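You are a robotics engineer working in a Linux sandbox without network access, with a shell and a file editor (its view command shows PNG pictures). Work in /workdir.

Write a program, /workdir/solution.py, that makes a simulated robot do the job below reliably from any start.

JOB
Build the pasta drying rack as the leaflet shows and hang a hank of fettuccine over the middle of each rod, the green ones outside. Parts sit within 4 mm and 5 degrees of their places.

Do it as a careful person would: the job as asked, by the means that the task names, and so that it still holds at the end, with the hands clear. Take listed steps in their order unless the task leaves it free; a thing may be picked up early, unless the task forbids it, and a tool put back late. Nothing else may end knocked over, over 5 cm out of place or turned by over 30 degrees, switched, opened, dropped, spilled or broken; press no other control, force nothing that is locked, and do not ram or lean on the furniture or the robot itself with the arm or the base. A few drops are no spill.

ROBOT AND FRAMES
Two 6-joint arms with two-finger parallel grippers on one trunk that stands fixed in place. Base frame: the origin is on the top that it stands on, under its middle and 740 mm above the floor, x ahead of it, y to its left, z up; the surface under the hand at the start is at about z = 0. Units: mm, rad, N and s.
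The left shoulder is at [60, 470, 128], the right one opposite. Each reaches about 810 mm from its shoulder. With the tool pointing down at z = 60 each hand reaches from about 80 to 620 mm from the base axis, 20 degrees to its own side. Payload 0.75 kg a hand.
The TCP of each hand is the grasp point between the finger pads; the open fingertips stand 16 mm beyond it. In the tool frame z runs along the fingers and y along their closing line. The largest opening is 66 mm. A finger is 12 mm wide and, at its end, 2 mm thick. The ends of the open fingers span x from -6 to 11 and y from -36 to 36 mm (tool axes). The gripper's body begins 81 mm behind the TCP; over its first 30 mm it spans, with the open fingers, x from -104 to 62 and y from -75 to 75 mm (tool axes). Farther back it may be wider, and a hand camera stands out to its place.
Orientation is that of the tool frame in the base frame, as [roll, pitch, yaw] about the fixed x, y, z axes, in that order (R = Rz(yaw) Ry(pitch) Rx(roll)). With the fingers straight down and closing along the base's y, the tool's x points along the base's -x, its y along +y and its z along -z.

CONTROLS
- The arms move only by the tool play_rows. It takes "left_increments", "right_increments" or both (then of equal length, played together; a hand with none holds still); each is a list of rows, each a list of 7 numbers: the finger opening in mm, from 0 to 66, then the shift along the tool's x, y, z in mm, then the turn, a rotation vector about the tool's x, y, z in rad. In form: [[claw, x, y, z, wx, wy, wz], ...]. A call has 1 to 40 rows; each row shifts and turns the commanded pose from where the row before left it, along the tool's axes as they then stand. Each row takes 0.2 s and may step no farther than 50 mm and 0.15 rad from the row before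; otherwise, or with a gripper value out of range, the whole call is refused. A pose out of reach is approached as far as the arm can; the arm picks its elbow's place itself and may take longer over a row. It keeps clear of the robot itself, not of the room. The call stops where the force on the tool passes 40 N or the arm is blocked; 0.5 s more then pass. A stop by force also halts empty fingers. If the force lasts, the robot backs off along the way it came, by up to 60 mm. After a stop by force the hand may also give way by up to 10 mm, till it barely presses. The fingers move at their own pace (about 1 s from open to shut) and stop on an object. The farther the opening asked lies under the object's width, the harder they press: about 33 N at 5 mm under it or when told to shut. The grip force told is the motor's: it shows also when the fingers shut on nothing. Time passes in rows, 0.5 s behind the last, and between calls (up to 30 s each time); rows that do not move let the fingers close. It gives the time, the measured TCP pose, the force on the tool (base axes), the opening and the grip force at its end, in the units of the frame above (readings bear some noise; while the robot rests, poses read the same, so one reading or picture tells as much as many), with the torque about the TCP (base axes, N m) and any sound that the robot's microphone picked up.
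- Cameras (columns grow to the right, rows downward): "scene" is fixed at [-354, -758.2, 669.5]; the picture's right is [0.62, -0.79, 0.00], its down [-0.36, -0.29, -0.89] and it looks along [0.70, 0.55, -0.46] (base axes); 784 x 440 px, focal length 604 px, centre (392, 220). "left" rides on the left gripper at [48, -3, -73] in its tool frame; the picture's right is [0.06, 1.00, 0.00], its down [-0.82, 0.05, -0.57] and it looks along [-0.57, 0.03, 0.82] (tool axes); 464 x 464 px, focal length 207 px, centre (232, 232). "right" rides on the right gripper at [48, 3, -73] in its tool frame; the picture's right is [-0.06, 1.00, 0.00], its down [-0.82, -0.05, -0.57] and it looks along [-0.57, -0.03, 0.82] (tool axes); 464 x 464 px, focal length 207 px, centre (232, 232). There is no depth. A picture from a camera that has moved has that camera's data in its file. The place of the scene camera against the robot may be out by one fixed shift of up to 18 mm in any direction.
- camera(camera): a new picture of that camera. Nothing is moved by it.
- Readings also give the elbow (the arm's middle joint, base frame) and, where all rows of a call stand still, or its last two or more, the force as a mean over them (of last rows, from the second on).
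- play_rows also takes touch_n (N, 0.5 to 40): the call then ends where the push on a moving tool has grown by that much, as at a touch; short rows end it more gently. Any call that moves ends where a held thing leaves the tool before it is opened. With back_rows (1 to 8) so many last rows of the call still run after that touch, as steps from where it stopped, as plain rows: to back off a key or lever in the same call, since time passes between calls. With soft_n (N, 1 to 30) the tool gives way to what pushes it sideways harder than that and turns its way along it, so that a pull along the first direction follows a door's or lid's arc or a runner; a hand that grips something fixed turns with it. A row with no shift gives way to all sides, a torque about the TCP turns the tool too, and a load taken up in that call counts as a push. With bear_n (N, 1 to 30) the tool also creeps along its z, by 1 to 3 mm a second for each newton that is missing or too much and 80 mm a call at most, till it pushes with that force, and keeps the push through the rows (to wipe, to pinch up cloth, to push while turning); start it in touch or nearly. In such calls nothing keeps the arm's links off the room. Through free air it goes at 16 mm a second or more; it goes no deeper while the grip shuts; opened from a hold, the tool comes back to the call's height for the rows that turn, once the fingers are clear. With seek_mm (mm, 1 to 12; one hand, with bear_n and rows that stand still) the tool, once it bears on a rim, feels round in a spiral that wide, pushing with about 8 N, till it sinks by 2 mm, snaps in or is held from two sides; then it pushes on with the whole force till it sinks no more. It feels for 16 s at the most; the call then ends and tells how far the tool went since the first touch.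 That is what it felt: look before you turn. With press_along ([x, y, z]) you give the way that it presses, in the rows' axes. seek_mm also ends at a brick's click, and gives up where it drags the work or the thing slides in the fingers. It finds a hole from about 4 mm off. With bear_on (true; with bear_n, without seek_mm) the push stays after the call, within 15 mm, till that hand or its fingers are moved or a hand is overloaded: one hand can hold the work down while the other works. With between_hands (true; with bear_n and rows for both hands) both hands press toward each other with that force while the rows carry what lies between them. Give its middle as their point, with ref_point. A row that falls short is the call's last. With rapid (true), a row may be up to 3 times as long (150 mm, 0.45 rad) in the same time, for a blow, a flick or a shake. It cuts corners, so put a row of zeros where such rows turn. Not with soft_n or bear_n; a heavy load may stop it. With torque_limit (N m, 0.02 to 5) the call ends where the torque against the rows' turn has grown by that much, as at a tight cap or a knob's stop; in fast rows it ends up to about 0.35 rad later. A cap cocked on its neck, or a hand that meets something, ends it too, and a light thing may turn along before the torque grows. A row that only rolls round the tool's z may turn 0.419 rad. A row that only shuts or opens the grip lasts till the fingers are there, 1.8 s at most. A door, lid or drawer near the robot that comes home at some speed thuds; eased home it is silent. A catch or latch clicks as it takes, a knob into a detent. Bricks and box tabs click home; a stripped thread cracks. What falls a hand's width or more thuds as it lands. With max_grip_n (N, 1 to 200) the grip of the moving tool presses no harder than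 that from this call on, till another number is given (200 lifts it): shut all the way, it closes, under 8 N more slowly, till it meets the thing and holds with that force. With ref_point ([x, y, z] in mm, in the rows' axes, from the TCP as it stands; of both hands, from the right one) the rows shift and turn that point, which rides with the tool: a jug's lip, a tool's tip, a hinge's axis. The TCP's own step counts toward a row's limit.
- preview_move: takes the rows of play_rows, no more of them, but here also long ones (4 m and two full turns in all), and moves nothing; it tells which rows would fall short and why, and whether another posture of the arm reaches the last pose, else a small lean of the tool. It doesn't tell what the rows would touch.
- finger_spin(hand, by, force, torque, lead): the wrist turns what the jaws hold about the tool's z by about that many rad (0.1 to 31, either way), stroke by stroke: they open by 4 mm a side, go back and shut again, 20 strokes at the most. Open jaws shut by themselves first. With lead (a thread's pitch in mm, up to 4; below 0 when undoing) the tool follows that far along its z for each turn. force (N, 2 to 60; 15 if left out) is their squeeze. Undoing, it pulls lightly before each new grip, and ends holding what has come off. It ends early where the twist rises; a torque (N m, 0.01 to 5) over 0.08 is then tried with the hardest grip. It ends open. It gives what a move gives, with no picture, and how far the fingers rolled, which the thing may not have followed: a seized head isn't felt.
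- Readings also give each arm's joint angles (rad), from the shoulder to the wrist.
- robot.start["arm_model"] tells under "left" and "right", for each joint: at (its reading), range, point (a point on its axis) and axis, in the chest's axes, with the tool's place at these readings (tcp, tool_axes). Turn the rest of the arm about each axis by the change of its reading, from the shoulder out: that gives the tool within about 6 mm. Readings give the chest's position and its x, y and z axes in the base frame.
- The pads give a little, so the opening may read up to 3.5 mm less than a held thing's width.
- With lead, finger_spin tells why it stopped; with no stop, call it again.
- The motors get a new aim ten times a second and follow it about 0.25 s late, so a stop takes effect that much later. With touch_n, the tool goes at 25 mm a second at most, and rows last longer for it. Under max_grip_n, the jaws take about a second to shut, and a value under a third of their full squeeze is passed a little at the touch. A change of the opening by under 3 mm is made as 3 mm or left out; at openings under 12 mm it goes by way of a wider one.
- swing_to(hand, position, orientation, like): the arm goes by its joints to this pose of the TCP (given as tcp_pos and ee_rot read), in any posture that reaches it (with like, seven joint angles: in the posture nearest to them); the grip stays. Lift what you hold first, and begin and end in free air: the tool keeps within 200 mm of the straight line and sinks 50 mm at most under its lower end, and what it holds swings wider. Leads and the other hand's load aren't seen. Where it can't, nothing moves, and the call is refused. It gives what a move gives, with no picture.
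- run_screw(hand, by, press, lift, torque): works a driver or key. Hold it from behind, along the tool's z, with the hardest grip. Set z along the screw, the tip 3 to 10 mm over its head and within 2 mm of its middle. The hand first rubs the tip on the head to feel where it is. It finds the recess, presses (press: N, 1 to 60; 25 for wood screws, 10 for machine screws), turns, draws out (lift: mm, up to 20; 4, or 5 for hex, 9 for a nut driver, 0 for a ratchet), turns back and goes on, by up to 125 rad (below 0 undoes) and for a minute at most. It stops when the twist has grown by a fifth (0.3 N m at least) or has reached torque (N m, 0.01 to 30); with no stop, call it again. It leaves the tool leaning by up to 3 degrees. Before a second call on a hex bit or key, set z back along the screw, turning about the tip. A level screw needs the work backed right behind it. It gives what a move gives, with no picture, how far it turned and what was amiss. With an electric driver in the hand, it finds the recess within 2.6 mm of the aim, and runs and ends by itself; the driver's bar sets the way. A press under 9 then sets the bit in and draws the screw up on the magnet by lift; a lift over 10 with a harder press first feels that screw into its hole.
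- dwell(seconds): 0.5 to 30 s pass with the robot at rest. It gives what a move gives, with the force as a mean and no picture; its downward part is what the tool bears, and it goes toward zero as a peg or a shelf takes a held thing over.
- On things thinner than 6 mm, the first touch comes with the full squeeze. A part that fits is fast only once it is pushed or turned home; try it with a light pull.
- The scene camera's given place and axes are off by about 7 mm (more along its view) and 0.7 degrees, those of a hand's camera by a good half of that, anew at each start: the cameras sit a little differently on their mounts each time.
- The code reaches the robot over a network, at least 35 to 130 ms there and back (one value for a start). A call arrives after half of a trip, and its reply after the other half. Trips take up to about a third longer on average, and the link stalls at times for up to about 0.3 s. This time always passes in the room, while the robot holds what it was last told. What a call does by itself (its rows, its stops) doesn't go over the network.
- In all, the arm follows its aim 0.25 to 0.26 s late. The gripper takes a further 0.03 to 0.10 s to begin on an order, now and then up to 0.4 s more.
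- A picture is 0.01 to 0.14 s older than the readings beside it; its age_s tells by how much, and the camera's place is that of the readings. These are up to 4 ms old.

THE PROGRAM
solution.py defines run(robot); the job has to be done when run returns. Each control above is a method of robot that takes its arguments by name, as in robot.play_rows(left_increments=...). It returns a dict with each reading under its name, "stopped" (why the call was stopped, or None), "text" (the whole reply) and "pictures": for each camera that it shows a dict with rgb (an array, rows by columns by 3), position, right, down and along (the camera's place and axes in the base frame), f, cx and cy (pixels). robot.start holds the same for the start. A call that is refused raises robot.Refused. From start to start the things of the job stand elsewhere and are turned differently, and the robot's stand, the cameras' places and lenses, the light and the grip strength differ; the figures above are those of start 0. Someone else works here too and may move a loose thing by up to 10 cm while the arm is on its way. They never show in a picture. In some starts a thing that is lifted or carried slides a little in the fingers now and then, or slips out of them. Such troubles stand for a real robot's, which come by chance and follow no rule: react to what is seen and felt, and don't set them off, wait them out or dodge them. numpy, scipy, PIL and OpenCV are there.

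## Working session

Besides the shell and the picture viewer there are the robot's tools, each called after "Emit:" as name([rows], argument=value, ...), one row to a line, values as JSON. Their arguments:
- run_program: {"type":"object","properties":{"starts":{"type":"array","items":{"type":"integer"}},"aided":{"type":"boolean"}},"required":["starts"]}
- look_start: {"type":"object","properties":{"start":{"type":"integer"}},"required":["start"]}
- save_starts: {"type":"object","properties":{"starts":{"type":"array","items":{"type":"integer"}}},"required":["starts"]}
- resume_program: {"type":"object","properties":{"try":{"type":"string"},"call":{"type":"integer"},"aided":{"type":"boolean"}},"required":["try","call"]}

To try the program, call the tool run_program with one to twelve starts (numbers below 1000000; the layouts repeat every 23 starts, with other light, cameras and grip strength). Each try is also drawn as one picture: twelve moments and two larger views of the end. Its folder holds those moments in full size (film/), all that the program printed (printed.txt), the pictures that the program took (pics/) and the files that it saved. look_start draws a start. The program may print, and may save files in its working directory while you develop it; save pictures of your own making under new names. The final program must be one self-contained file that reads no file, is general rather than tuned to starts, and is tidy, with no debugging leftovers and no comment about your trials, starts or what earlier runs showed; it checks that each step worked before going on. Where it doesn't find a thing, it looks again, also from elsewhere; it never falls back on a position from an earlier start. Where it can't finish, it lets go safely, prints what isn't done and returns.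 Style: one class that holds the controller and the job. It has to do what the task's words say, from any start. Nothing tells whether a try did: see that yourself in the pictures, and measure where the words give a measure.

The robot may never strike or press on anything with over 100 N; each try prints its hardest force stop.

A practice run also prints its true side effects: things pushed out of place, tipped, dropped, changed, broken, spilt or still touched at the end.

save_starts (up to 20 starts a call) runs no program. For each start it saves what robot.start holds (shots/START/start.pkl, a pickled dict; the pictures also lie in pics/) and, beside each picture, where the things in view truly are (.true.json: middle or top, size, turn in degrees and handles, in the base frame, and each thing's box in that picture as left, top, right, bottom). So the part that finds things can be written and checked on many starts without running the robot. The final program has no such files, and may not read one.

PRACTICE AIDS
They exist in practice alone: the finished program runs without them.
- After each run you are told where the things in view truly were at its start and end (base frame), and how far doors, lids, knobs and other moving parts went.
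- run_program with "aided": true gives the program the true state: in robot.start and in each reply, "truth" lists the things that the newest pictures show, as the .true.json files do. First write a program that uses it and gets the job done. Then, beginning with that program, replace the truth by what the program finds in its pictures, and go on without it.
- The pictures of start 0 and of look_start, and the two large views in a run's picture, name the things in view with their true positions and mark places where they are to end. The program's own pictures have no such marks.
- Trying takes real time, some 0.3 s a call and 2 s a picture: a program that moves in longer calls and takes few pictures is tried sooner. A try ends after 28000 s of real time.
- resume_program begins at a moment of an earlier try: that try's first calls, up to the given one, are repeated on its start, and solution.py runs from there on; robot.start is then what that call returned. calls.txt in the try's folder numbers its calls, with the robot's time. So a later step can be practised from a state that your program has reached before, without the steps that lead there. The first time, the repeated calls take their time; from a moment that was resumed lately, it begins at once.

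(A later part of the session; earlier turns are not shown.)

```bash
cd /workdir && cat src/c_vision.py
```

```text
# ---------------------------------------------------------------- pictures

FINGER_EDGES = np.array([[[-5.6, 0.6, 12], [-26.0, 6.3, -46]],
                         [[6.4, 2.4, 14], [14.1, 20.4, -26]],
                         [[5.0, 0.15, 16], [-2.0, 0.15, 16]]])
FINGER_HULLS = (np.array([[6.4, 0, 16], [-4.5, 0, 16], [6.4, 2.6, 16], [17, 28, -44], [26, 6, -44],
                          [-29, 6.8, -54], [-29, 29, -54], [26, 7, -60]]),
                np.array([[x, y, z] for x, z in ((25, -41), (30, -49), (22, -66), (-24, -58), (-20, -80))
                          for y in (8.5, 29)]))


def camera_pose(picture):
    axes = Rotation.from_matrix(np.array([picture["right"], picture["down"], picture["along"]]).T)
    return pose(axes.as_matrix(), picture["position"])


def project(view, points):
    return points[..., :2] / np.maximum(points[..., 2:], 5) * view.f + view.centre


def make_view(picture):
    """A picture with what the edge search needs: edge strength by direction, at two scales."""
    image = cv2.GaussianBlur(picture["rgb"].astype(np.float32), (0, 0), 0.6)
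    maps = []
    for blur, smear in ((0.9, 0.8), (1.2, 2.2)):
        level = np.log(cv2.GaussianBlur(image, (0, 0), blur) + 30)
        gx, gy = cv2.Sobel(level, -1, 1, 0, scale=1 / 8), cv2.Sobel(level, -1, 0, 1, scale=1 / 8)
        xx, xy, yy = (gx * gx).sum(2), (gx * gy).sum(2), (gy * gy).sum(2)
        layers = []
        for c, s in circle(1.0, 0, 180, 12)[:-1]:
            across = np.sqrt(np.maximum(c * c * xx + 2 * c * s * xy + s * s * yy, 0)).astype(np.float32)
            keen = (across ** 2 / (xx + yy + 1e-6)) ** 4
            layers.append(cv2.GaussianBlur(keen * across / (across + 0.025), (0, 0), smear))
        maps.append(np.array([m - 0.5 * cv2.GaussianBlur(m, (0, 0), 4 * smear) for m in layers], np.float16))
    height, width = image.shape[:2]
    return Record(image=image, maps=maps, f=picture["f"], size=np.array([width, height]),
                  centre=np.array([picture["cx"], picture["cy"]]) - 0.5,
                  depth=np.full((height, width), np.inf, np.float32), fits=[])


def lookup(view, layer, pixels, *index):
    u = np.clip(np.rint(pixels), 0, view.size - 1).astype(int)
    return layer[(*index, u[..., 1], u[..., 0])].astype(np.float32)


def in_view(view, points):
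    """Which points (camera axes) lie in the picture and are not behind the robot."""
    pixels = project(view, points)
    inside = (points[..., 2] > 25) & (pixels > 4).all(-1) & (pixels < view.size - 5).all(-1)
    return inside & (points[..., 2] < lookup(view, view.depth, pixels))


def edge_samples(view, shape, M, others=(), spacing=6.0):
    """Points on the visible edges of a shape at pose M in the camera, and their directions."""
    eye = inverse(M)[:3, 3]
    facing = (shape.normals * (eye - shape.ends[:, :1])).sum(-1) > 0
    ends = shape.ends[np.where(shape.smooth, facing[:, 0] != facing[:, 1], facing.any(1))]
    seen = apply(M, ends)
    z = np.maximum(seen[..., 2], 25)
    length = norm(np.diff(seen[..., :2] / z[..., None], axis=1)[:, 0], axis=1) * view.f
    count = np.where(length > 2.5, np.clip(length / spacing, 1, 60), 0).astype(int)
    edge = np.repeat(np.arange(len(ends)), count)
    t = (np.arange(len(edge)) - np.repeat(np.cumsum(count) - count, count) + 0.5) / count[edge]
    t = t * z[edge, 0] / (t * z[edge, 0] + (1 - t) * z[edge, 1])
    along = ends[edge, 1] - ends[edge, 0]
    points = ends[edge, 0] + along * t[:, None]
    keep = in_view(view, apply(M, points))
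    for boxes, pose_in_camera in list(others) + ([] if shape.convex else [(shape.boxes, M)]):
        back = inverse(pose_in_camera)
        keep[keep] = ~hidden(boxes, back[:3, 3], apply(back @ M, points[keep]))
    return points[keep], unit(along[keep]), edge[keep]


def pixel_frames(view, M, points, along):
    """Pixels of edge points, the edges' normals there, and how the pixels follow a twist."""
    seen = apply(M, points)
    pixels = project(view, seen)
    tangent = unit(project(view, apply(M, points + 0.3 * along)) - pixels)
    slope = np.concatenate([np.tile(np.eye(2), (len(seen), 1, 1)), -(seen[:, :2] / seen[:, 2:])[..., None]], 2)
    slope = slope * (view.f / seen[:, 2])[:, None, None] @ M[:3, :3]
    jacobian = np.concatenate([slope, np.cross(points[:, None], slope)], 2)
    return pixels, np.c_[-tangent[:, 1], tangent[:, 0]], jacobian


def direction_bins(normals):
    return np.rint(np.arctan2(normals[..., 1], normals[..., 0]) / np.pi * 12).astype(int) % 12


def edge_peaks(view, pixels, normals, reach=4):
    """Offsets along the normals at which the colour changes fastest, and how clearly (0 to 1)."""
    offsets = np.arange(-reach - 1, reach + 1.1, 0.5)
    profile = 0
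    for aside in range(-2, 3):
        at = (pixels + aside * normals[:, ::-1] * [1, -1])[:, None] + normals[:, None] * offsets[:, None]
        at = at.astype(np.float32)
        profile = profile + cv2.remap(view.image, at[..., 0], at[..., 1], cv2.INTER_LINEAR,
                                      borderMode=cv2.BORDER_REPLICATE) / 5
    slope = norm(profile[:, 2:] - profile[:, :-2], axis=2)
    before, top, after = slope[:, :-2], slope[:, 1:-1], slope[:, 2:]
    clear = np.clip((top - 2.5) / 7, 0, 1) * (top > before) * (top >= after)
    clear *= np.minimum(1, 4 * top / (top.max(1, keepdims=True) + 1e-6))
    fine = 0.25 * (before - after) / np.minimum(before - 2 * top + after, -1e-6)
    return offsets[2:-2] + np.clip(fine, -0.25, 0.25), clear


def rough_fit(view, shape, M, covariance, others):
    """The twist, among those that the covariance allows, that lays the most edges on edges."""
    values, vectors = np.linalg.eigh(covariance)
    root = vectors * np.sqrt(np.maximum(values, 0))
    points, along, edge = edge_samples(view, shape, M, others, 9.0)
    if len(points) < 6:
        return np.zeros(6)
    pixels, normals, jacobian = pixel_frames(view, M, points, along)
    jacobian = jacobian @ root
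    doubt = np.sqrt(np.square(np.einsum("ni,nij->nj", normals, jacobian)).sum(1).mean())
    if doubt < 0.8:
        return np.zeros(6)
    bins = direction_bins(normals)
    weight = np.bincount(edge)[edge] ** -0.3
    weight /= weight.sum()
    random = np.random.default_rng(0)
    tries = np.vstack([np.zeros(6), random.normal(size=(int(np.clip(500 * doubt, 500, 5000)), 6)) * 1.2])
    for stage in range(7):
        layer = view.maps[int(doubt * 0.6 ** stage > 2)]
        score = lookup(view, layer, pixels + np.einsum("nij,kj->kni", jacobian, tries), bins) @ weight
        best = tries[np.argsort(0.004 * np.square(tries).sum(1) - score)[:20]]
        tries = np.vstack([best, np.repeat(best, 25, 0) + random.normal(size=(500, 6)) * 0.45 * 0.65 ** stage])
    return root @ best[0]


def fit_edges(view, shape, M, covariance, others=()):
    """Fits a shape to a picture, starting from pose M (camera axes) with that covariance.

    Gives the picture's evidence about the pose in information form, how surprising the fitted pose
    is (its squared Mahalanobis distance), and the share of the visible edges that the picture bears out.
    """
    twist = rough_fit(view, shape, M, covariance, others)
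    for widths in ((2.0, 1.5), (1.2, 0.9), (0.8, 0.7, 0.7)):
        now = M @ motion(twist)
        points, along, edge = edge_samples(view, shape, now, others)
        if len(points) < 6:
            return None
        pixels, normals, jacobian = pixel_frames(view, now, points, along)
        rows = np.einsum("ni,nij->nj", normals, jacobian)
        offsets, clear = edge_peaks(view, pixels, normals)
        offsets = offsets + (rows @ twist)[:, None]
        count = np.bincount(edge)[edge]
        for width in widths:
            likely = clear * np.exp(-0.5 * np.square((offsets - (rows @ twist)[:, None]) / width))
            total = likely.sum(1) + 1e-9
            weighted = rows.T * (total / (total + 0.25) / (0.1 + 0.03 * count))
            information, evidence = weighted @ rows, weighted @ ((likely * offsets).sum(1) / total)
            pull = np.linalg.solve(np.eye(6) + information @ covariance, evidence)
            twist = covariance @ pull
    agree = np.minimum(1, 1.5 * likely.max(1))
    return Record(information=information, evidence=evidence, surprise=twist @ pull, count=len(points),
                  quality=np.average(agree, weights=count ** -0.3), points=points, agree=agree,
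                  edges=(np.bincount(edge) >= 4).sum())
```

```bash
cd /workdir && cat src/c_xsearch.py
```

```text
# ---------------------------------------------------------------- searching

# Each colour as a line in the plane of (log red/green, log green/blue), along which light moves it.
TINTS = {"wood": [(0.07, 0.36), (0.33, 0.53), (0.55, 1.0)], "red": [(0.24, 0.17), (0.56, 0.55)],
         "yellow": [(0.02, 0.45), (0.18, 0.68), (0.42, 1.15)], "leaf": [(-0.15, 0.65), (0.02, 0.92)],
         "green": [(-0.2, 0.45), (-0.04, 0.15)], "blue": [(-0.3, -0.27), (-0.03, -0.04)],
         "white": [(0.02, 0.04), (0.12, 0.22)]}


def outline(tint, half, rests, flips=(np.eye(3),), middle=0.0):
    """What the search knows of a thing: its colour, the cuboid round it, the (turn, height) in which it can
    rest, and the turns that map the cuboid, but not the thing, onto itself."""
    half = np.array(half, float)
    points, along, faces = [], [], []
    for a, b, c in ((0, 1, 2), (1, 2, 0), (2, 0, 1)):
        count = int(np.clip(half[a] / 12, 1, 7))
        for t in (np.arange(count) + 0.5) / count * 2 - 1:
            for u, v in ((1, 1), (1, -1), (-1, 1), (-1, -1)):
                axis = np.eye(3)
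                points.append((t * axis[a] + u * axis[b] + v * axis[c]) * half)
                along.append(axis[a])
                faces.append([u * axis[b], v * axis[c]])
    inner = np.stack(np.meshgrid(*[np.linspace(-0.8, 0.8, int(np.clip(h / 20, 2, 5))) * h if h > 20 else [0]
                                   for h in half]), -1).reshape(-1, 3)
    return Record(tint=tint, half=half, rests=rests, flips=flips, points=np.array(points) + middle * Z,
                  along=np.array(along), faces=np.array(faces), inner=inner + middle * Z)


SURE = 0.97
LEVEL = np.eye(3)
HANK_RESTS = [(LEVEL, 55), (rot_x(np.pi / 2), 12), (rot_y(np.pi / 2), 25)]
OUTLINES = {
    "base": outline("pale", (125, 75, 12), [(LEVEL, 12)]),
    "rod tray": outline("green", (134, 124, 4.5), [(LEVEL, 11)], middle=-6.5),
    "pasta tray": outline("blue", (124, 124, 4.5), [(LEVEL, 12)], middle=-7.5),
    "leaflet": outline("white", (210, 0.5, 153), [(rot_x(-30 * DEG), 133)]),
    "post": outline("wood", (11, 11, 95), [(LEVEL, 97), (rot_x(np.pi / 2), 11)], (LEVEL, rot_x(np.pi))),
    "bar": outline("red", (12, 98, 13), [(LEVEL, 13), (rot_x(np.pi / 2), 98)], [rot_y(a * np.pi / 2) for a in range(4)]),
    "rod": outline("pale", (121, 5, 5), [(LEVEL, 9)]),
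    "yellow hank": outline("yellow", (25, 10, 53), HANK_RESTS, (LEVEL, rot_x(np.pi))),
    "green hank": outline("leaf", (25, 10, 53), HANK_RESTS, (LEVEL, rot_x(np.pi)))}


def tint_map(view, tint):
    """How well each pixel has the tint. "Pale" is wood that is brighter than the table;
    it turns yellow where it is overexposed."""
    grid = np.stack(np.meshgrid(*[np.arange(-0.6, 1.6, 0.02)] * 2, indexing="ij"), -1)
    near = {name: np.exp(-norm(grid[:, :, None] - np.vstack([np.linspace(a, b, 12) for a, b in zip(line, line[1:])]),
                               axis=-1).min(-1) / 0.025) for name, line in TINTS.items()}
    level = np.log(cv2.GaussianBlur(view.image, (0, 0), 0.8) + 8)
    cell = np.clip(np.rint((0.6 - np.diff(level, axis=2)) / 0.02), 0, len(grid) - 1).astype(int)
    light = level[..., 1] - np.median(level[view.depth > 0, 1]) - 0.05

    def share(name):
        return (near[name] / (sum(near.values()) + np.exp(-8)))[cell[..., 0], cell[..., 1]]

    if tint == "pale":
        found = (share("wood") + share("yellow") * (view.image[..., 0] > 245)) * np.clip(light / 0.5, 0, 1)
    else:
        found = share(tint) * (np.clip(light / 0.2, 0, 1) if tint == "white" else 1)
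    return (found * (view.depth > 0)).astype(np.float32)


def corners_of(lo, hi):
    return np.stack(np.meshgrid(*zip(lo, hi)), -1).reshape(-1, 3)


def unexplained(view, solids):
    """Zero on the narrow boxes of the (boxes, pose) solids, and along the edges of the broad ones."""
    mask = np.ones(view.depth.shape, np.float32)
    for boxes, T in solids:
        for lo, hi in boxes:
            corners = apply(inverse(view.eye.pose) @ T, corners_of(lo, hi))
            if corners[:, 2].min() > 5:
                pixels = np.rint(project(view, corners)).astype(np.int32)
                cv2.polylines(mask, pixels[[(a, a | b) for a in range(8) for b in (1, 2, 4)], :], False, 0, 3)
                if np.median(hi - lo) < 55:
                    cv2.fillConvexPoly(mask, cv2.convexHull(pixels), 0)
    return mask


def clues(view, kind, solids, tint=None, faint=0.17):
    """The maps by which the search scores a view: the tint, its slopes and the edges that are not faint."""
    mask, tint = unexplained(view, solids), tint_map(view, tint or OUTLINES[kind].tint)
    rim = cv2.erode(mask * (view.depth > 0), np.ones((3, 3)))
    slopes = [cv2.Sobel(tint, -1, *order, scale=2.5 / 8) * rim for order in ((1, 0), (0, 1))]
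    edges = np.clip(view.maps[0].astype(np.float32) - faint, 0, 0.2) * 2.5 * rim
    scales = [Record(slopes=np.array([cv2.GaussianBlur(m, (0, 0), blur) * blur for m in slopes], np.float16),
                     edges=np.array([cv2.GaussianBlur(m, (0, 0), 0.8 * blur) * blur for m in edges], np.float16))
              for blur in (4.0, 1.5)]
    return Record(view=view, tint=cv2.GaussianBlur(tint * mask, (0, 0), 1.5), scales=scales,
                  weight=0.4 + 0.6 * mask, back=inverse(view.eye.pose))


def in_batches(score):
    """Has a function score many poses a few at a time, which bounds the memory that it takes."""
    def batched(kind, sights, poses, *more):
        return np.concatenate([score(kind, sights, poses[i:i + 1000], *more) for i in range(0, len(poses), 1000)])
    return batched


@in_batches
def tint_score(kind, sights, poses):
    """How much of a thing's inside has its tint, for each of many poses."""
    total, count = 0, 0.35 * len(OUTLINES[kind].inner)
    for sight in sights:
        M = (sight.back @ poses).astype(np.float32)
        points = OUTLINES[kind].inner.astype(np.float32) @ M[:, :3, :3].transpose(0, 2, 1) + M[:, None, :3, 3]
        seen = in_view(sight.view, points)
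        total = total + (seen * lookup(sight.view, sight.tint, project(sight.view, points))).sum(1)
        count = count + seen.sum(1)
    return total / count


@in_batches
def outline_score(kind, sights, poses, scale):
    """How well a thing's outline lies on edges that have its tint inside, for each of many poses."""
    form = OUTLINES[kind]
    total, count = 0, 0.25 * len(form.points)
    for sight in sights:
        view, maps, M = sight.view, sight.scales[scale], sight.back @ poses
        R, p = M[:, :3, :3].transpose(0, 2, 1), M[:, None, :3, 3]
        eye = -(p @ M[:, :3, :3])[:, 0]
        facing = np.einsum("nfi,ki->knf", form.faces, eye) > np.einsum("nfi,ni->nf", form.faces, form.points)
        k, n = np.nonzero(facing[..., 0] != facing[..., 1])
        points, along = (form.points @ R + p)[k, n], (form.along @ R)[k, n]
        seen = in_view(view, points)
        k, points, along = k[seen], points[seen], along[seen]
        pixels = project(view, points)
        normals = unit(project(view, points + along) - pixels)[:, ::-1] * [-1, 1]
        normals *= np.sign((normals * (project(view, p[k, 0]) - pixels)).sum(1))[:, None]
        inward = (lookup(view, maps.slopes, pixels, slice(None)).T * normals).sum(1)
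        evidence = 2 * lookup(view, maps.edges, pixels, direction_bins(normals)) + inward
        total = total + np.bincount(k, evidence, len(M))
        count = count + np.bincount(k, lookup(view, sight.weight, pixels), len(M))
    return total / count + 0.4 * tint_score(kind, sights, poses)


def motions(twists):
    T = np.tile(np.eye(4), (len(twists), 1, 1))
    T[:, :3, :3], T[:, :3, 3] = Rotation.from_rotvec(twists[:, 3:]).as_matrix(), twists[:, :3]
    return T


def heights_under(points, solids, ceiling, margin):
    """The height, at each point of the table, of the solids within the margin that stay under the ceiling."""
    tops = [apply(T, corners_of(lo - margin * (1 - abs(T[2, :3])), hi + margin * (1 - abs(T[2, :3]))))
            for boxes, T in solids for lo, hi in boxes]
    relief = np.zeros((1000, 1000), np.float32)
    for corners in sorted(tops, key=lambda corners: corners[:, 2].max()):
        if corners[:, 2].max() < ceiling:
            cv2.fillConvexPoly(relief, cv2.convexHull((corners[:, :2] / 2 + 500).astype(np.int32)), corners[:, 2].max())
    cells = np.clip(points / 2 + 500, 0, 999).astype(np.int16)
    return relief[cells[..., 1], cells[..., 0]]


def resting_poses(kind, rest, middle, reach, solids, random, count=60000):
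    """Random poses within `reach` of a place, in which a thing's long axis rests on the table and the solids."""
    turn, height = rest
    half = OUTLINES[kind].half
    at = np.c_[middle[:2] + random.uniform(-1, 1, (count, 2)) * reach, np.full(count, height)]
    poses = motions(np.c_[at, np.outer(random.uniform(-np.pi, np.pi, count), Z)]) @ pose(turn)
    axis, stations = poses[:, :3, half.argmax()], np.linspace(-1, 1, 12) * half.max()
    under = np.vstack([heights_under(at[some, None, :2] + axis[some, None, :2] * stations[:, None], solids, ceiling, half.min() / 2)
                       for ceiling, some in zip((10, 45, 250), np.split(np.arange(count), 3))])
    lift, slope = np.zeros((2, count))
    for a, b in product(range(6), range(6, 12)):
        rise = (under[:, b] - under[:, a]) / (stations[b] - stations[a])
        there = under[:, a] - rise * stations[a]
        lift, slope = np.maximum(there, lift), np.where(there > lift, rise, slope)
    poses[:, :3, :3] = Rotation.from_rotvec(np.cross(axis, Z) * np.arctan(slope)[:, None]).as_matrix() @ poses[:, :3, :3]
    poses[:, 2, 3] += lift
    return poses


def aslant(kind, poses, random):
    """The poses tilted and raised at random, as if the thing lay on something unknown."""
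    slant = random.random((len(poses), 1))
    tilt = random.normal(size=(len(poses), 3)) * [1, 1, 0] * slant * 20 / OUTLINES[kind].half.max()
    poses = poses.copy()
    poses[:, :3, :3] = Rotation.from_rotvec(tilt).as_matrix() @ poses[:, :3, :3]
    poses[:, 2, 3] += 40 * slant[:, 0] * random.random(len(poses))
    return poses


def leaders(kind, poses, scores, count):
    """The poses with the best scores, but only one for each place and direction."""
    poses = poses[np.argsort(-scores)]
    axis = poses[:, :3, OUTLINES[kind].half.argmax()]
    cells = np.c_[poses[:, :3, 3] // 25, np.rint(4 * axis * np.sign(axis[:, :1] + 1e-9))]
    return poses[np.sort(np.unique(cells, axis=0, return_index=True)[1])[:count]]


def climb(kind, sights, poses, normal, random, count=3):
    """Climbs from the most promising of the poses, if a plane's normal is given only by sliding and
    turning in that plane; gives the best few that differ."""
    half = OUTLINES[kind].half
    steps = np.r_[3 + 0.06 * half, np.minimum(6 / np.maximum(np.roll(half, 1), np.roll(half, 2)), 0.25)]
    poses = poses[np.argsort(-tint_score(kind, sights, poses) - 0.2 * random.random(len(poses)))[:10000]]
    scores = outline_score(kind, sights, poses, 0)
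    for stage in range(14):
        poses = leaders(kind, poses, scores, int(300 * 0.7 ** stage) + 50)
        size = (len(poses), 16, 6)
        twists = random.normal(size=size) * steps * 0.85 ** stage * (random.random(size) < 0.6)
        twists[:, 0] = 0
        if normal is not None:
            up = (normal @ poses[:, :3, :3])[:, None]
            twists[..., :3] -= up * (twists[..., :3] * up).sum(-1, keepdims=True)
            twists[..., 3:] = up * (twists[..., 3:] * up).sum(-1, keepdims=True)
        tries = poses[:, None] @ motions(twists.reshape(-1, 6)).reshape(-1, 16, 4, 4)
        scores = outline_score(kind, sights, tries.reshape(-1, 4, 4), int(stage > 6)).reshape(-1, 16)
        poses, scores = tries[np.arange(len(tries)), scores.argmax(1)], scores.max(1)
    found = []
    for T in poses[np.argsort(-scores)]:
        if all(norm(T[:3, 3] - U[:3, 3]) > 8 or abs(T[:3, half.argmax()] @ U[:3, half.argmax()]) < 0.98 for U in found):
            found.append(T)
    return found[:count]


def refine(kind, sights, T, solids):
    """Fits a thing's model to all the views at once, and tells how well they bear it out."""
    floor = np.diag(np.repeat([0.7, 0.01], 3) ** 2)
    for level in (3.0, 1.5, 0.6):
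        doubt = np.diag(np.repeat([level, level / 70], 3) ** 2)
        fits = [fit for s in sights if (fit := fit_edges(s.view, MODELS[kind], s.back @ T, doubt,
                                                        [(boxes, s.back @ U) for boxes, U in solids]))]
        information, evidence = np.linalg.inv(4 * doubt), np.zeros(6)
        for fit in fits:
            damping = np.linalg.inv(np.eye(6) + fit.information @ floor)
            information, evidence = information + damping @ fit.information, evidence + damping @ fit.evidence
        T = T @ motion(np.linalg.solve(information, evidence))
    quality = sum(fit.quality * fit.count for fit in fits) / (sum(fit.count for fit in fits) + 8)
    return Record(pose=T, quality=quality, support=sum((fit.agree - 0.55).sum() for fit in fits),
                  merit=quality + 0.4 * min(outline_score(kind, sights, T[None], 1)[0], 1))


def edge_score(kind, sights, T):
    """How well the edges of a thing's model lie on edges."""
    total = 0
    for sight in sights:
        points, along, _ = edge_samples(sight.view, MODELS[kind], sight.back @ T, spacing=3.0)
        pixels, normals, _ = pixel_frames(sight.view, sight.back @ T, points, along)
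        total += (lookup(sight.view, sight.view.maps[0], pixels, direction_bins(normals)) - 0.2).sum()
    return total


def slides(kind, T, step):
    """Poses along a thing's long axis."""
    return [T @ shift(by * np.eye(3)[OUTLINES[kind].half.argmax()]) for by in np.arange(-90, 91, step)]


def nearest_twin(kind, T, like):
    return min((T @ twin for twin in twins(kind)), key=lambda U: norm(twist_between(like, U)[3:]))


def search_between_pads(kind, view, last, pads, random):
    """The best pose for a part that has slid and turned between the fingers' pads."""
    def slid(twist):
        return pads @ motion(twist) @ inverse(pads) @ last

    sights, size = [clues(view, kind, [])], np.array([20, 0, 20, 0, 0.45, 0])
    twists = random.normal(size=(2500, 6)) * size
    for stage in range(3):
        best = np.array(sorted(twists, key=lambda twist: -edge_score(kind, sights, slid(twist)))[:12])
        twists = np.vstack([best, np.repeat(best, 40, 0) + random.normal(size=(480, 6)) * size * 0.2 * 0.5 ** stage])
    turned = max((refine(kind, sights, slid(twist), []) for twist in best), key=lambda fit: fit.support)
    return max((refine(kind, sights, T, []) for T in slides(kind, turned.pose, 5)), key=lambda fit: fit.quality)


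def search(kind, views, solids, last, reach, random, seated=()):
    """The best pose for a thing within `reach` of its last one. That one and the `seated` ones have the benefit
    of the doubt. A post that lies catches the light, and has to be told from the grain of the base."""
    form = OUTLINES[kind]
    upright = [clues(view, kind, solids) for view in views]
    lying = [clues(view, kind, solids, "pale", 0.3) for view in views] if kind == "post" else upright

    def verify(T, benefit):
        sights = upright if abs(T[2, 2]) > 0.7 else lying
        fit = max((refine(kind, sights, T @ pose(R), solids) for R in form.flips),
                  key=lambda fit: fit.support * (1 + 0.2 * fit.pose[2, 2]))
        fit.benefit = benefit
        fit.merit += benefit + (T is not last) * 0.4 * min(tint_score(kind, sights, fit.pose[None])[0] / 0.1 - 1, 0)
        return fit

    likely, starts = [last, *seated], []
    for T in seated:
        likely += sorted((T @ shift(by * X) for by in range(-60, 61, 4)), key=lambda U: -edge_score(kind, upright, U))[:3]
    for rest in form.rests if reach else ():
        poses = resting_poses(kind, rest, last[:3, 3], reach, solids if kind in FITS else [], random)
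        starts += climb(kind, lying if rest[1] < 30 else upright, poses, Z, random, 8)
        if kind in FITS and rest[1] < 30:
            starts += climb(kind, lying, aslant(kind, poses, random), None, random, 8)
    best = max([verify(T, 0.1) for T in likely] + [verify(T, 0) for T in starts], key=lambda fit: fit.merit)
    slid = verify(max(slides(kind, best.pose, 1.5), key=lambda T: edge_score(kind, upright, T)), best.benefit)
    return slid if slid.merit > best.merit + 0.02 else best


def search_tray(kind, view, near, random):
    """The best pose for a tray in one view from a camera whose own pose is but roughly known,
    turned so that its parts fit best."""
    sights = [clues(view, kind, [])]
    part_sights = {name: [clues(view, name, [])] for name in dict(KITS[kind])}
    level, starts = resting_poses(kind, OUTLINES[kind].rests[0], near, 220, [], random), []
    for _ in range(3):
        starts += climb(kind, sights, shift(-10 * Z) @ aslant(kind, level, random), None, random, 2)
    fits = [refine(kind, sights, T @ pose(rot_z(turn * np.pi / 2)), []) for T in starts for turn in range(4)]
    for fit in fits:
        fit.kind = kind
        fit.kit = np.mean([refine(name, part_sights[name], fit.pose @ shift(at), []).merit for name, at in KITS[kind]])
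        fit.merit *= tilt_of(fit.pose) < 12 * DEG
    return max(fits, key=lambda fit: fit.merit + fit.kit)
```

```bash
cd /workdir && sed -n 1,270p src/d_core.py
```

```text
# ---------------------------------------------------------------- the job

class Trouble(Exception):
    """A step did not go as it should."""


class RackBuilder:
    """Holds the estimate of the scene, drives the arms and does the job."""

    OFFSET_SD = np.array([1.3, 0.8, 0.8, 2.7, 2.2, 3.5]) * DEG
    FLEX = np.array([0, 0, 0, 8, 8, 0]) / 1000
    FLEX_SD = np.array([0, 1.5, 3, 8, 8, 0]) / 1000
    SLACK_SD = np.array([0.002, 0.002, 0.002, 0.004, 0.003, 0.004])
    MOUNT_SD = np.array([3.5, 4, 5, 0.005, 0.005, 0.005])
    SAG = np.array([0, 2.2, 2.6, 9.7, 1.7, 0]) / 1000
    FRICTION = np.array([2.2, 3.8, 2.8, 2.2, 3.6, 2.6]) / 1000
    LOAD_FRICTION = np.array([0, 1.2, 1.2, 0, 0, 0]) / 1000
    REVERSAL = np.array([0.7, 2, 2.5, 3, 3, 3]) / 1000

    def __init__(self, robot):
        self.robot = robot
        self.random = np.random.default_rng(0)
        self.hands = [self.make_hand(name, robot.start) for name in ("left", "right")]
        self.read(robot.start)
        for hand in self.hands:
            hand.aim = hand.measured_at = hand.reading
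            hand.command = hand.reading - 0.75 * self.SAG * gravity_torques(hand.shoulder, hand.reading)
        self.clear_estimate()

    def make_hand(self, name, start):
        joints = start["arm_model"][name]
        sign = np.sign(joints["axis"][0][2])
        return Record(name=name, shoulder=np.add(start["chest position"], joints["point"][1]),
                      signs=np.array([sign, 1, 1, sign, 1, sign]), claw=66.0, load=None, grip=None, focus=0 * Z,
                      given_mount=inverse(self.reported_pose(name, start)) @ camera_pose(start["pictures"][name]),
                      way=np.zeros(6), rest=np.zeros(6))

    def other(self, hand):
        return self.hands[hand is self.hands[0]]

    # ------------------------------------------------------------ the estimate

    def clear_estimate(self):
        """Knows nothing of the scene. Till it is surveyed, the hands stay high and away from the back."""
        self.covariance = np.zeros((0, 0))
        for hand in self.hands:
            hand.errors, hand.mount = np.outer((0, 1, 0), self.FLEX), hand.given_mount
            hand.slot = self.add_states(np.diag(np.r_[self.OFFSET_SD, self.FLEX_SD, self.SLACK_SD, self.MOUNT_SD] ** 2))
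        self.eyes = [Record(pose=np.eye(4), slot=self.add_states(np.zeros((6, 6)))) for _ in range(4)]
        self.parts, self.steps, self.base, self.target = [], [], None, None
        self.floor, self.fences = 200.0, WALLS + [fence((520, 900), (-900, 900), 330)]

    def add_states(self, covariance):
        n = len(self.covariance)
        self.covariance = np.pad(self.covariance, (0, len(covariance)))
        self.covariance[n:, n:] = covariance
        return np.arange(n, len(self.covariance))

    def add_part(self, kind, T, covariance, ground=None):
        part = Record(kind=kind, shape=MODELS[kind], holder=None, seat=None, quality=None, lost=False, finder=None,
                      searches=0, failures=0, bad_grips=[], slot=self.add_states(np.zeros((6, 6))))
        self.parts.append(part)
        self.reset(part, T, covariance, ground=ground)
        return part

    def reset(self, part, T, covariance, holder=None, ground=None):
        """Starts a part's estimate anew at pose T, fixed to a hand, to another part or to the room."""
        if part.holder:
            part.holder.load = None
        if part.seat:
            part.seat.part = None
        if holder:
            holder.load = part
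        part.holder, part.ground, part.seat, part.doubts, part.lift, part.checked = holder, ground, None, 0, LIFT, False
        part.pose = inverse(self.frame(part)) @ T
        self.transform(part.slot, np.zeros((6, 6)), covariance)

    @staticmethod
    def lodge(part, seat, to_stay):
        """Notes that a part sits in a seat, to stay there or to be lifted out again."""
        part.lift = FITS[part.kind].rise
        if to_stay:
            part.seat, seat.part = seat, part

    def transform(self, slot, J, noise):
        """Maps the errors of six states by J and adds noise to them."""
        self.covariance[slot] = J @ self.covariance[slot]
        self.covariance[:, slot] = self.covariance[:, slot] @ J.T
        self.covariance[np.ix_(slot, slot)] += noise

    def loosen(self, part, covariance):
        self.transform(part.slot, np.eye(6), covariance)

    def jostle(self):
        """Allows for the rack having been nudged, and for its parts having shifted within their play."""
        self.loosen(self.base, spread(self.base.pose, 0.6, 0, 0, 0.15))
        for part in self.parts:
            if part.seat:
                fit, home = FITS[part.kind], part.seat.home
                pivot = adjoint(shift(fit.pivot))
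                part.pose = part.pose @ motion(np.clip(0.15 * twist_between(part.pose, home), -0.6, 0.6))
                self.transform(part.slot, 0.85 * np.eye(6), 0.28 * pivot @ fit.slack @ pivot.T)

    @staticmethod
    def reported_pose(name, reply):
        return pose(Rotation.from_euler("xyz", reply[name + "_ee_rot"]).as_matrix(), reply[name + "_tcp_pos"])

    def read(self, reply):
        """Takes from a reply the fingers' openings, and the joint angles that give the tools' poses."""
        for hand in self.hands:
            hand.width = reply[hand.name + "_gripper_width"]
            q = np.delete(reply[hand.name + "_joint angles"], 2) * hand.signs
            for _ in range(2):
                T = forward(hand.shoulder, q)
                q = q + np.linalg.solve(tool_twists(hand.shoulder, q), twist_between(T, self.reported_pose(hand.name, reply)))
            hand.reading = q

    @staticmethod
    def slack_kept(hand, q):
        """The share of each joint's slack, as last measured, that still holds in posture q."""
        return np.exp(-np.abs(q - hand.measured_at) / 0.3 - norm(q - hand.measured_at) / 0.8)

    def age_slack(self, hand):
        keep = 0.97 * self.slack_kept(hand, hand.reading)
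        hand.errors[2] *= keep
        self.transform(hand.slot[12:18], np.diag(keep), np.diag((1 - keep ** 2) * self.SLACK_SD ** 2))
        hand.measured_at = hand.reading

    def joint_error(self, hand, q):
        return (hand.errors[0] + hand.errors[1] * gravity_torques(hand.shoulder, q)
                + hand.errors[2] * self.slack_kept(hand, q))

    def joints(self, hand):
        return hand.reading + self.joint_error(hand, hand.reading)

    def tool(self, hand):
        return forward(hand.shoulder, self.joints(hand))

    def camera(self, hand):
        return self.tool(hand) @ hand.mount

    def frame(self, part):
        return self.tool(part.holder) if part.holder else self.where(part.ground) if part.ground else np.eye(4)

    def where(self, part):
        return self.frame(part) @ part.pose

    def tool_jacobian(self, hand):
        twists = joint_twists(hand.shoulder, self.joints(hand))
        J = np.zeros((6, len(self.covariance)))
        J[:, hand.slot[:18]] = np.hstack([twists, twists * gravity_torques(hand.shoulder, hand.reading), twists])
        return J

    def camera_jacobian(self, hand):
        J = self.tool_jacobian(hand)
        J[:, hand.slot[18:]] = adjoint(self.camera(hand))
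        return J

    def part_jacobian(self, part):
        J = (self.tool_jacobian(part.holder) if part.holder else self.part_jacobian(part.ground) if part.ground
             else np.zeros((6, len(self.covariance))))
        J[:, part.slot] = adjoint(self.where(part))
        return J

    def sight_jacobian(self, hand, part):
        """How the states move a part, in its own axes, against a hand's camera."""
        return adjoint(inverse(self.where(part))) @ (self.part_jacobian(part) - self.camera_jacobian(hand))

    def update(self, A, fit, floor):
        """Kalman update by an edge fit; A maps the states to the fitted twist."""
        damping = np.linalg.inv(np.eye(6) + fit.information @ floor)
        information, evidence = damping @ fit.information, damping @ fit.evidence
        PA = self.covariance @ A.T
        gain = PA @ np.linalg.inv(np.eye(6) + information @ A @ PA)
        step = gain @ evidence
        self.covariance -= gain @ information @ PA.T
        self.covariance = (self.covariance + self.covariance.T) / 2
        for hand in self.hands:
            hand.errors += step[hand.slot[:18]].reshape(3, 6)
            hand.mount = hand.mount @ motion(step[hand.slot[18:]])
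        for thing in self.parts + self.eyes:
            thing.pose = thing.pose @ motion(step[thing.slot])

    def add_eye(self, hand):
        """Keeps a camera's present pose among the states, so that later pictures correct it too."""
        eye = Record(pose=self.camera(hand), slot=self.eyes.pop(0).slot)
        J = adjoint(inverse(eye.pose)) @ self.camera_jacobian(hand)
        self.covariance[eye.slot] = J @ self.covariance
        self.covariance[:, eye.slot] = self.covariance @ J.T
        self.eyes.append(eye)
        return eye

    # ------------------------------------------------------------ looking

    def mask_robot(self, view, hand):
        """Marks in the view's depth image what the hand's own fingers and the other arm hide."""
        balls = moved(inverse(view.eye.pose), self.arm_balls(self.other(hand)))
        cells = np.stack(np.meshgrid(*[np.arange(1.5, n, 4) for n in view.size]), -1)
        rays = unit(np.dstack([(cells - view.centre) / view.f, np.ones(cells.shape[:2])])).astype(np.float32)
        along = rays @ balls[:, :3].T.astype(np.float32)
        inside = np.square(balls[:, 3] + 1) + np.square(along) - np.square(balls[:, :3]).sum(1)
        reach = np.where((inside > 0) & (along > 0), along - np.sqrt(np.abs(inside)), np.inf).min(-1)
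        depth = cv2.erode((reach * rays[..., 2]).astype(np.float32), np.ones((2, 2)))
        view.depth = cv2.resize(depth, tuple(view.size.tolist()), interpolation=cv2.INTER_NEAREST)
        for hull in FINGER_HULLS:
            for side in (1, -1):
                points = apply(inverse(hand.mount), (hull + Y * hand.width / 2) * [1, side, 1])
                outline = cv2.convexHull(np.rint(project(view, points)).astype(np.int32))
                cv2.fillConvexPoly(view.depth, outline, 0)
                cv2.polylines(view.depth, [outline], True, 0, 5)
        rail = project(view, apply(inverse(hand.mount), np.array([17.0, 0, -75])))
        view.depth[max(int(rail[1]) - 12, 380):] = 0

    def fit_fingers(self, view, hand):
        """Finds where the camera sits on the hand from the outline of the empty fingers."""
        ends = FINGER_EDGES + Y * hand.width / 2
        shape = model([box((0, 1), (0, 1), (0, 1))], [(e, [Z, -Z], False) for e in np.vstack([ends, ends * [1, -1, 1]])])
        M = inverse(hand.mount)
        A = np.zeros((6, len(self.covariance)))
        A[:, hand.slot[18:]] = -adjoint(hand.mount)
        fit = fit_edges(view, shape, M, A @ self.covariance @ A.T)
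        if fit and fit.quality > 0.5:
            self.update(A, fit, np.diag([0.3, 0.1, 0.3, 0.003, 0.003, 0.003]) ** 2)

    def occluders(self, part, camera):
        back = inverse(camera)
        T = self.where(part)
        solids = []
        for thing in self.parts:
            if thing is not part and not thing.lost:
                U = self.where(thing)
                sight, at = T[:3, 3] - camera[:3, 3], U[:3, 3] - camera[:3, 3]
                aside = at - sight * np.clip(at @ sight / (sight @ sight), 0, 1)
                if norm(aside) < thing.shape.radius + part.shape.radius:
                    solids.append((thing.shape.boxes, back @ U))
        return solids

    def leeway(self, part, far=False):
        """How a part may have moved unseen: slid down or turned in the fingers, slid along its rod,
        or been nudged where it lies."""
        if part.holder:
            J, down = adjoint(inverse(part.pose) @ shift(8 * Z)), np.r_[self.tool(part.holder)[2, :3] * [1, 0, 1], 0 * Z]
            slide = np.diag(np.square([2.5, 0.5, 2.5, 1.5 * DEG, (15 if far else 5) * DEG, DEG]))
            return J @ (slide + np.outer(down, down) * (13 if far else 4) ** 2) @ J.T
        if part.seat and part.kind.endswith("hank"):
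            return np.diag(np.square([9, 2, 1, 2 * DEG, DEG, DEG]))
        if part.kind not in FITS:
            return spread(self.where(part), 5, 0, 0, 2)
        return spread(self.where(part), 4, 2, 2.5, 3)

    def measure(self, view, hand, part):
        """Fits one part to a view and, if the fit is good, updates the estimate by it. A part
        that is held or fits poorly is fitted again as if it had moved."""
        camera, A = self.camera(hand), self.sight_jacobian(hand, part)
        M, doubt, others = inverse(camera) @ self.where(part), A @ self.covariance @ A.T, self.occluders(part, camera)
        vague = np.trace(doubt[:3, :3]) > 14 ** 2
        fit = None if vague and part.kind in FITS else fit_edges(view, part.shape, M, doubt, others)
        if fit is None or fit.count < (30 if vague else 12):
            return
        leeways = ([self.leeway(part), self.leeway(part, far=True)] if part.holder
                   else [self.leeway(part)] if fit.quality < 0.75 and fit.count >= 30 else [])
        for leeway in leeways:
            again = fit.quality < 0.9 and fit_edges(view, part.shape, M, doubt + leeway, others)
            if again and again.quality - 0.006 * again.surprise > max(fit.quality + (0.07 if part.holder else 0.14), 0.62):
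                self.loosen(part, leeway)
                fit = again
        view.fits.append((part, fit))
        if fit.edges > 1:
```

```bash
cd /workdir && sed -n 271,503p src/d_core.py
```

```text
            part.quality = np.average([fit.quality, 0.75], weights=[fit.count, 15])
            part.doubts = 0 if fit.quality > 0.7 else part.doubts + (fit.quality < 0.5 and fit.count >= 25)
        if fit.quality >= 0.55:
            sight = apply(M, fit.points).mean(0) @ M[:3, :3]
            level, turn = MODEL_ERRORS.get(part.kind, (0.1, 0.001))
            floor = np.diag(np.repeat([level, turn], 3) ** 2)
            floor[:3, :3] += np.outer(sight, sight) * (0.05 if part.holder is hand else 0.25 / part.shape.girth) ** 2
            self.update(A, fit, floor)

    def look(self, hand, calibrate=False):
        """Takes a picture with a hand's camera and fits all known parts to it, sure ones first."""
        view = make_view(self.robot.camera(camera=hand.name)["pictures"][hand.name])
        for either in self.hands:
            self.age_slack(either)
        if calibrate:
            self.fit_fingers(view, hand)
        view.eye = self.add_eye(hand)
        self.mask_robot(view, hand)
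        for part in self.parts:
            part.quality = None
            if part.holder:
                self.loosen(part, np.diag(np.repeat([0.1, 0.001], 3) ** 2))
        self.measure_all(view, hand, self.parts)
        if hand.load and (hand.load.quality or 1) < 0.58 and hand.load.doubts < 5:
            self.search_in_hand(view, hand)
        return view

    def search_in_hand(self, view, hand):
        """Looks for a held part that has slid or turned far between the fingers; the step must then be planned anew."""
        part = hand.load
        found = search_between_pads(part.kind, view, self.where(part), self.tool(hand) @ shift(8 * Z), self.random)
        if found.quality > 0.68:
            self.reset(part, found.pose, self.leeway(part), hand)
            self.measure(view, hand, part)
        else:
            part.doubts += 1
        raise Trouble(f"the {part.kind} has shifted in the fingers")

    def measure_all(self, view, hand, parts):
        """Till the base has tied the two arms' frames together, each hand measures only what it has found."""
        for part in sorted(parts, key=lambda part: (part.doubts, part.kind != "base", -part.shape.radius)):
            known = self.steps or (part.ground or part).finder is hand
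            if known and not part.lost and norm((self.where(part) - view.eye.pose)[:3, 3]) < 520:
                self.measure(view, hand, part)

    # ------------------------------------------------------------ clearance

    def arm_balls(self, hand):
        q = self.joints(hand)
        return np.vstack([link_balls(hand.shoulder, q), foot_balls(hand.shoulder),
                          moved(forward(hand.shoulder, q), gripper_balls(hand.width))])

    def solids(self, but=()):
        return self.fences + [(part.shape.boxes, self.where(part)) for part in self.parts
                              if not part.lost and all(part is not other for other in but)]

    def clearance_test(self, hand, opening, solids, carried=None, alone=False):
        """A function that gives the arm's least gap to the room in a posture."""
        own = gripper_balls(opening)
        if carried is not None:
            own = np.vstack([own, carried])
        robot = np.vstack([TRUNK_BALLS, foot_balls(self.other(hand).shoulder) if alone else self.arm_balls(self.other(hand))])
        foot = foot_balls(hand.shoulder)

        def gap(q):
            tool = moved(forward(hand.shoulder, q), own)
            balls = np.vstack([tool, link_balls(hand.shoulder, q)])
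            return min(gap_to_solids(balls, solids), (tool[:, 2] - tool[:, 3]).min() - self.floor,
                       gap_between(balls, robot) - 12, gap_between(tool, foot))
        return gap

    def clearance_now(self, hand):
        load = hand.load
        return self.clearance_test(hand, max(hand.claw, hand.width), self.solids(but=[load]),
                                   moved(load.pose, part_balls(load.shape)) if load else None)

    def route(self, hand, goal):
        """A collision-free way in joint space from where the arm is to the goal, or None."""
        start, gap = self.joints(hand), self.clearance_now(hand)
        reach = np.array([550, 550, 400, 200, 220, 120])
        ends = [(q, min(gap(q), 22) - 2) for q in (start, goal)]
        known = {}

        def free(a, b):
            key = a.tobytes() + b.tobytes()
            if key not in known:
                path = np.linspace(a, b, int(norm((b - a) * reach) / 18) + 2)
                order = np.argsort(np.arange(len(path)) * 0.618 % 1)
                known[key] = all(gap(q) > min([20] + [g + 0.12 * norm((q - end) * reach) for end, g in ends])
                                 for q in path[order])
            return known[key]

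        def raised(q, by):
            T = forward(hand.shoulder, q)
            straight_up, drawn_out = (solve(hand.shoulder, shift(400 * by * way) @ T) for way in (Z, T[:3, 2] * [-1, -1, 0]))
            return [q] if not by else [up for up in (straight_up, q - by * np.eye(6)[1], drawn_out) if up is not None]

        lifts = (0, 0.1, 0.2, 0.35, 0.5, 0.7)
        for a, b in sorted(((a, b) for a in lifts for b in lifts), key=sum):
            for first in raised(start, a):
                for last in raised(goal, b):
                    if free(start, first) and free(last, goal) and free(first, last):
                        return [first, last, goal]
        for _ in range(300):
            first, last = (np.clip(q + self.random.normal(size=6) * 0.3 - 0.3 * np.eye(6)[1], JOINT_LOW, JOINT_HIGH)
                           for q in (start, goal))
            if free(start, first) and free(last, goal) and free(first, last):
                return [first, last, goal]
        return None

    # ------------------------------------------------------------ moving

    def play(self, hand, commands, **options):
        """Sends joint commands, one a row, as the tool's steps between them."""
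        for i in range(0, len(commands), 40):
            poses = [forward(hand.shoulder, q) for q in [hand.command, *commands[i:i + 40]]]
            rows = [[float(hand.claw), *twist_between(A, B).tolist()] for A, B in zip(poses, poses[1:])]
            reply = self.robot.play_rows(**{hand.name + "_increments": rows}, **options)
            hand.command = np.array(commands[i:i + 40][-1])
            self.read(reply)
            if reply["stopped"] or "out of reach" in reply["text"]:
                hand.command = hand.aim = hand.reading
                raise Trouble(f"the {hand.name} arm was stopped: {reply['stopped'] or 'out of reach'}")
            if hand.load and not hand.claw and not self.grips(hand):
                raise Trouble(f"the {hand.load.kind} has left the {hand.name} hand")

    @staticmethod
    def grips(hand):
        return -5 < hand.width - hand.grip.width < 4

    def lead(self, hand, q):
        """How far the command must be ahead of the joints, against their sag and friction."""
        torque = gravity_torques(hand.shoulder, q)
        return (self.FRICTION + self.LOAD_FRICTION * np.abs(torque)) * hand.way - self.SAG * torque

    def follow(self, hand, path, pace, free=True):
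        """Moves through true joint angles at `pace` mm a row. What the arm falls short by in
        free air is added to the next commands."""
        corners, way_length = [hand.command], norm(path[-1] - self.joints(hand))
        for q in path:
            wanted = q - self.joint_error(hand, q)
            hand.rest = hand.rest * np.exp(-norm(wanted + hand.rest - hand.aim) / 0.7)
            hand.way = np.clip(hand.way + (wanted + hand.rest - hand.aim) / self.REVERSAL, -1, 1)
            hand.aim = wanted + hand.rest
            corners.append(hand.aim + self.lead(hand, wanted))
        fine = np.vstack([np.linspace(a, b, int(np.abs(b - a).max() / 0.03) + 2) for a, b in zip(corners, corners[1:])])
        poses = [forward(hand.shoulder, q) for q in fine]
        steps = [twist_between(A, B) for A, B in zip(poses, poses[1:])]
        length = np.r_[0, np.cumsum([max(norm(s[:3]), 300 * norm(s[3:]), 200 * np.abs(dq).max(), 1e-9)
                                     for s, dq in zip(steps, np.diff(fine, axis=0))])]
        rows = int(length[-1] / pace) + 1
        strides = np.r_[0.35, 0.7, np.ones(rows - 1), 0.6, 0.3] if rows > 2 else np.ones(rows)
        marks = np.cumsum(strides) / strides.sum() * length[-1]
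        self.play(hand, np.array([np.interp(marks, length, column) for column in fine.T]).T)
        if free:
            tip = shift(apply(hand.load.pose, hand.focus) if hand.load else 0 * Z)
            twists = adjoint(inverse(tip)) @ tool_twists(hand.shoulder, wanted)
            miss = np.clip(twists @ (wanted - hand.reading), *np.outer((-1, 1), np.repeat([6, 0.02], 3)))
            hand.rest = hand.rest + np.linalg.solve(twists, miss * np.repeat([0.45 if way_length > 0.15 else 0.75, 0.2], 3))

    def travel(self, hand, goal):
        """Moves to a posture by a clear way; tells whether there is one."""
        path = self.route(hand, goal)
        if path:
            self.follow(hand, path, 30 if hand.load else 40)
        return bool(path)

    def glide(self, hand, T, pace=14.0, free=True):
        """Moves the tool in a straight line to pose T."""
        start = self.tool(hand)
        twist = twist_between(start, T)
        count = int(norm(twist[:3]) / 15) + 1
        path = [solve(hand.shoulder, start @ motion(twist * (i + 1) / count), 0.04) for i in range(count)]
        if path[-1] is None:
            raise Trouble(f"the {hand.name} arm cannot reach its aim")
        self.follow(hand, [q for q in path if q is not None], pace, free)

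    def settle(self, hand, T, tolerance, tries=3):
        """Glides to T and corrects until the tool is within the tolerance. If it stays short
        of T, the fingertips have met something, and it eases off."""
        rest = hand.rest
        for _ in range(tries):
            self.glide(hand, T)
            miss = twist_between(T, self.tool(hand))
            if norm(miss[:3]) < tolerance and norm(miss[3:]) < DEG:
                return
        if miss[2] < -tolerance:
            hand.rest = rest
            self.glide(hand, T @ shift((miss[2] - 1.5) * Z), free=False)

    def set_fingers(self, hand, opening, **options):
        hand.claw = opening
        self.play(hand, [hand.command], **options)

    def withdraw(self, hand, height):
        """Takes a hand out of the work as far as the way is clear: an empty one backwards,
        and then straight up to that height."""
        gap, T, path = self.clearance_now(hand), self.tool(hand), []
        least = min(gap(self.joints(hand)), 4) - 2
        for step, count in ((-10 * T[:3, 2], 0 if hand.load or least >= 2 else 4), (10 * Z, 30)):
            for _ in range(count):
                q = solve(hand.shoulder, shift(step) @ T)
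                if q is None or gap(q) < least or T[2, 3] > height:
                    break
                T = shift(step) @ T
                path.append(q)
        if path:
            self.follow(hand, path, 16)

    # ------------------------------------------------------------ the two arms

    @staticmethod
    def swept_balls(hand, postures, opening=66.0):
        return np.vstack([np.vstack([link_balls(hand.shoulder, q), moved(forward(hand.shoulder, q), gripper_balls(opening))])
                          for q in postures])

    def park(self, hand):
        q = np.array([-0.25 * np.sign(hand.shoulder[1]), -0.55, 1.75, 0, 1.5, 0])
        if norm(self.joints(hand) - q) > 0.15 and not self.travel(hand, q):
            raise Trouble(f"the {hand.name} arm cannot get out of the way")

    def make_way(self, hand, postures):
        """Parks the other arm if it stands near any of this arm's coming postures."""
        if gap_between(self.swept_balls(hand, postures), self.arm_balls(self.other(hand))) < 25:
            self.park(self.other(hand))

    def go(self, hand, q):
        """Travels to a posture, with the other arm parked first if it bars the way."""
        self.make_way(hand, [q])
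        if not self.travel(hand, q):
            self.park(self.other(hand))
            if not self.travel(hand, q):
                raise Trouble(f"there is no clear way for the {hand.name} arm")
```

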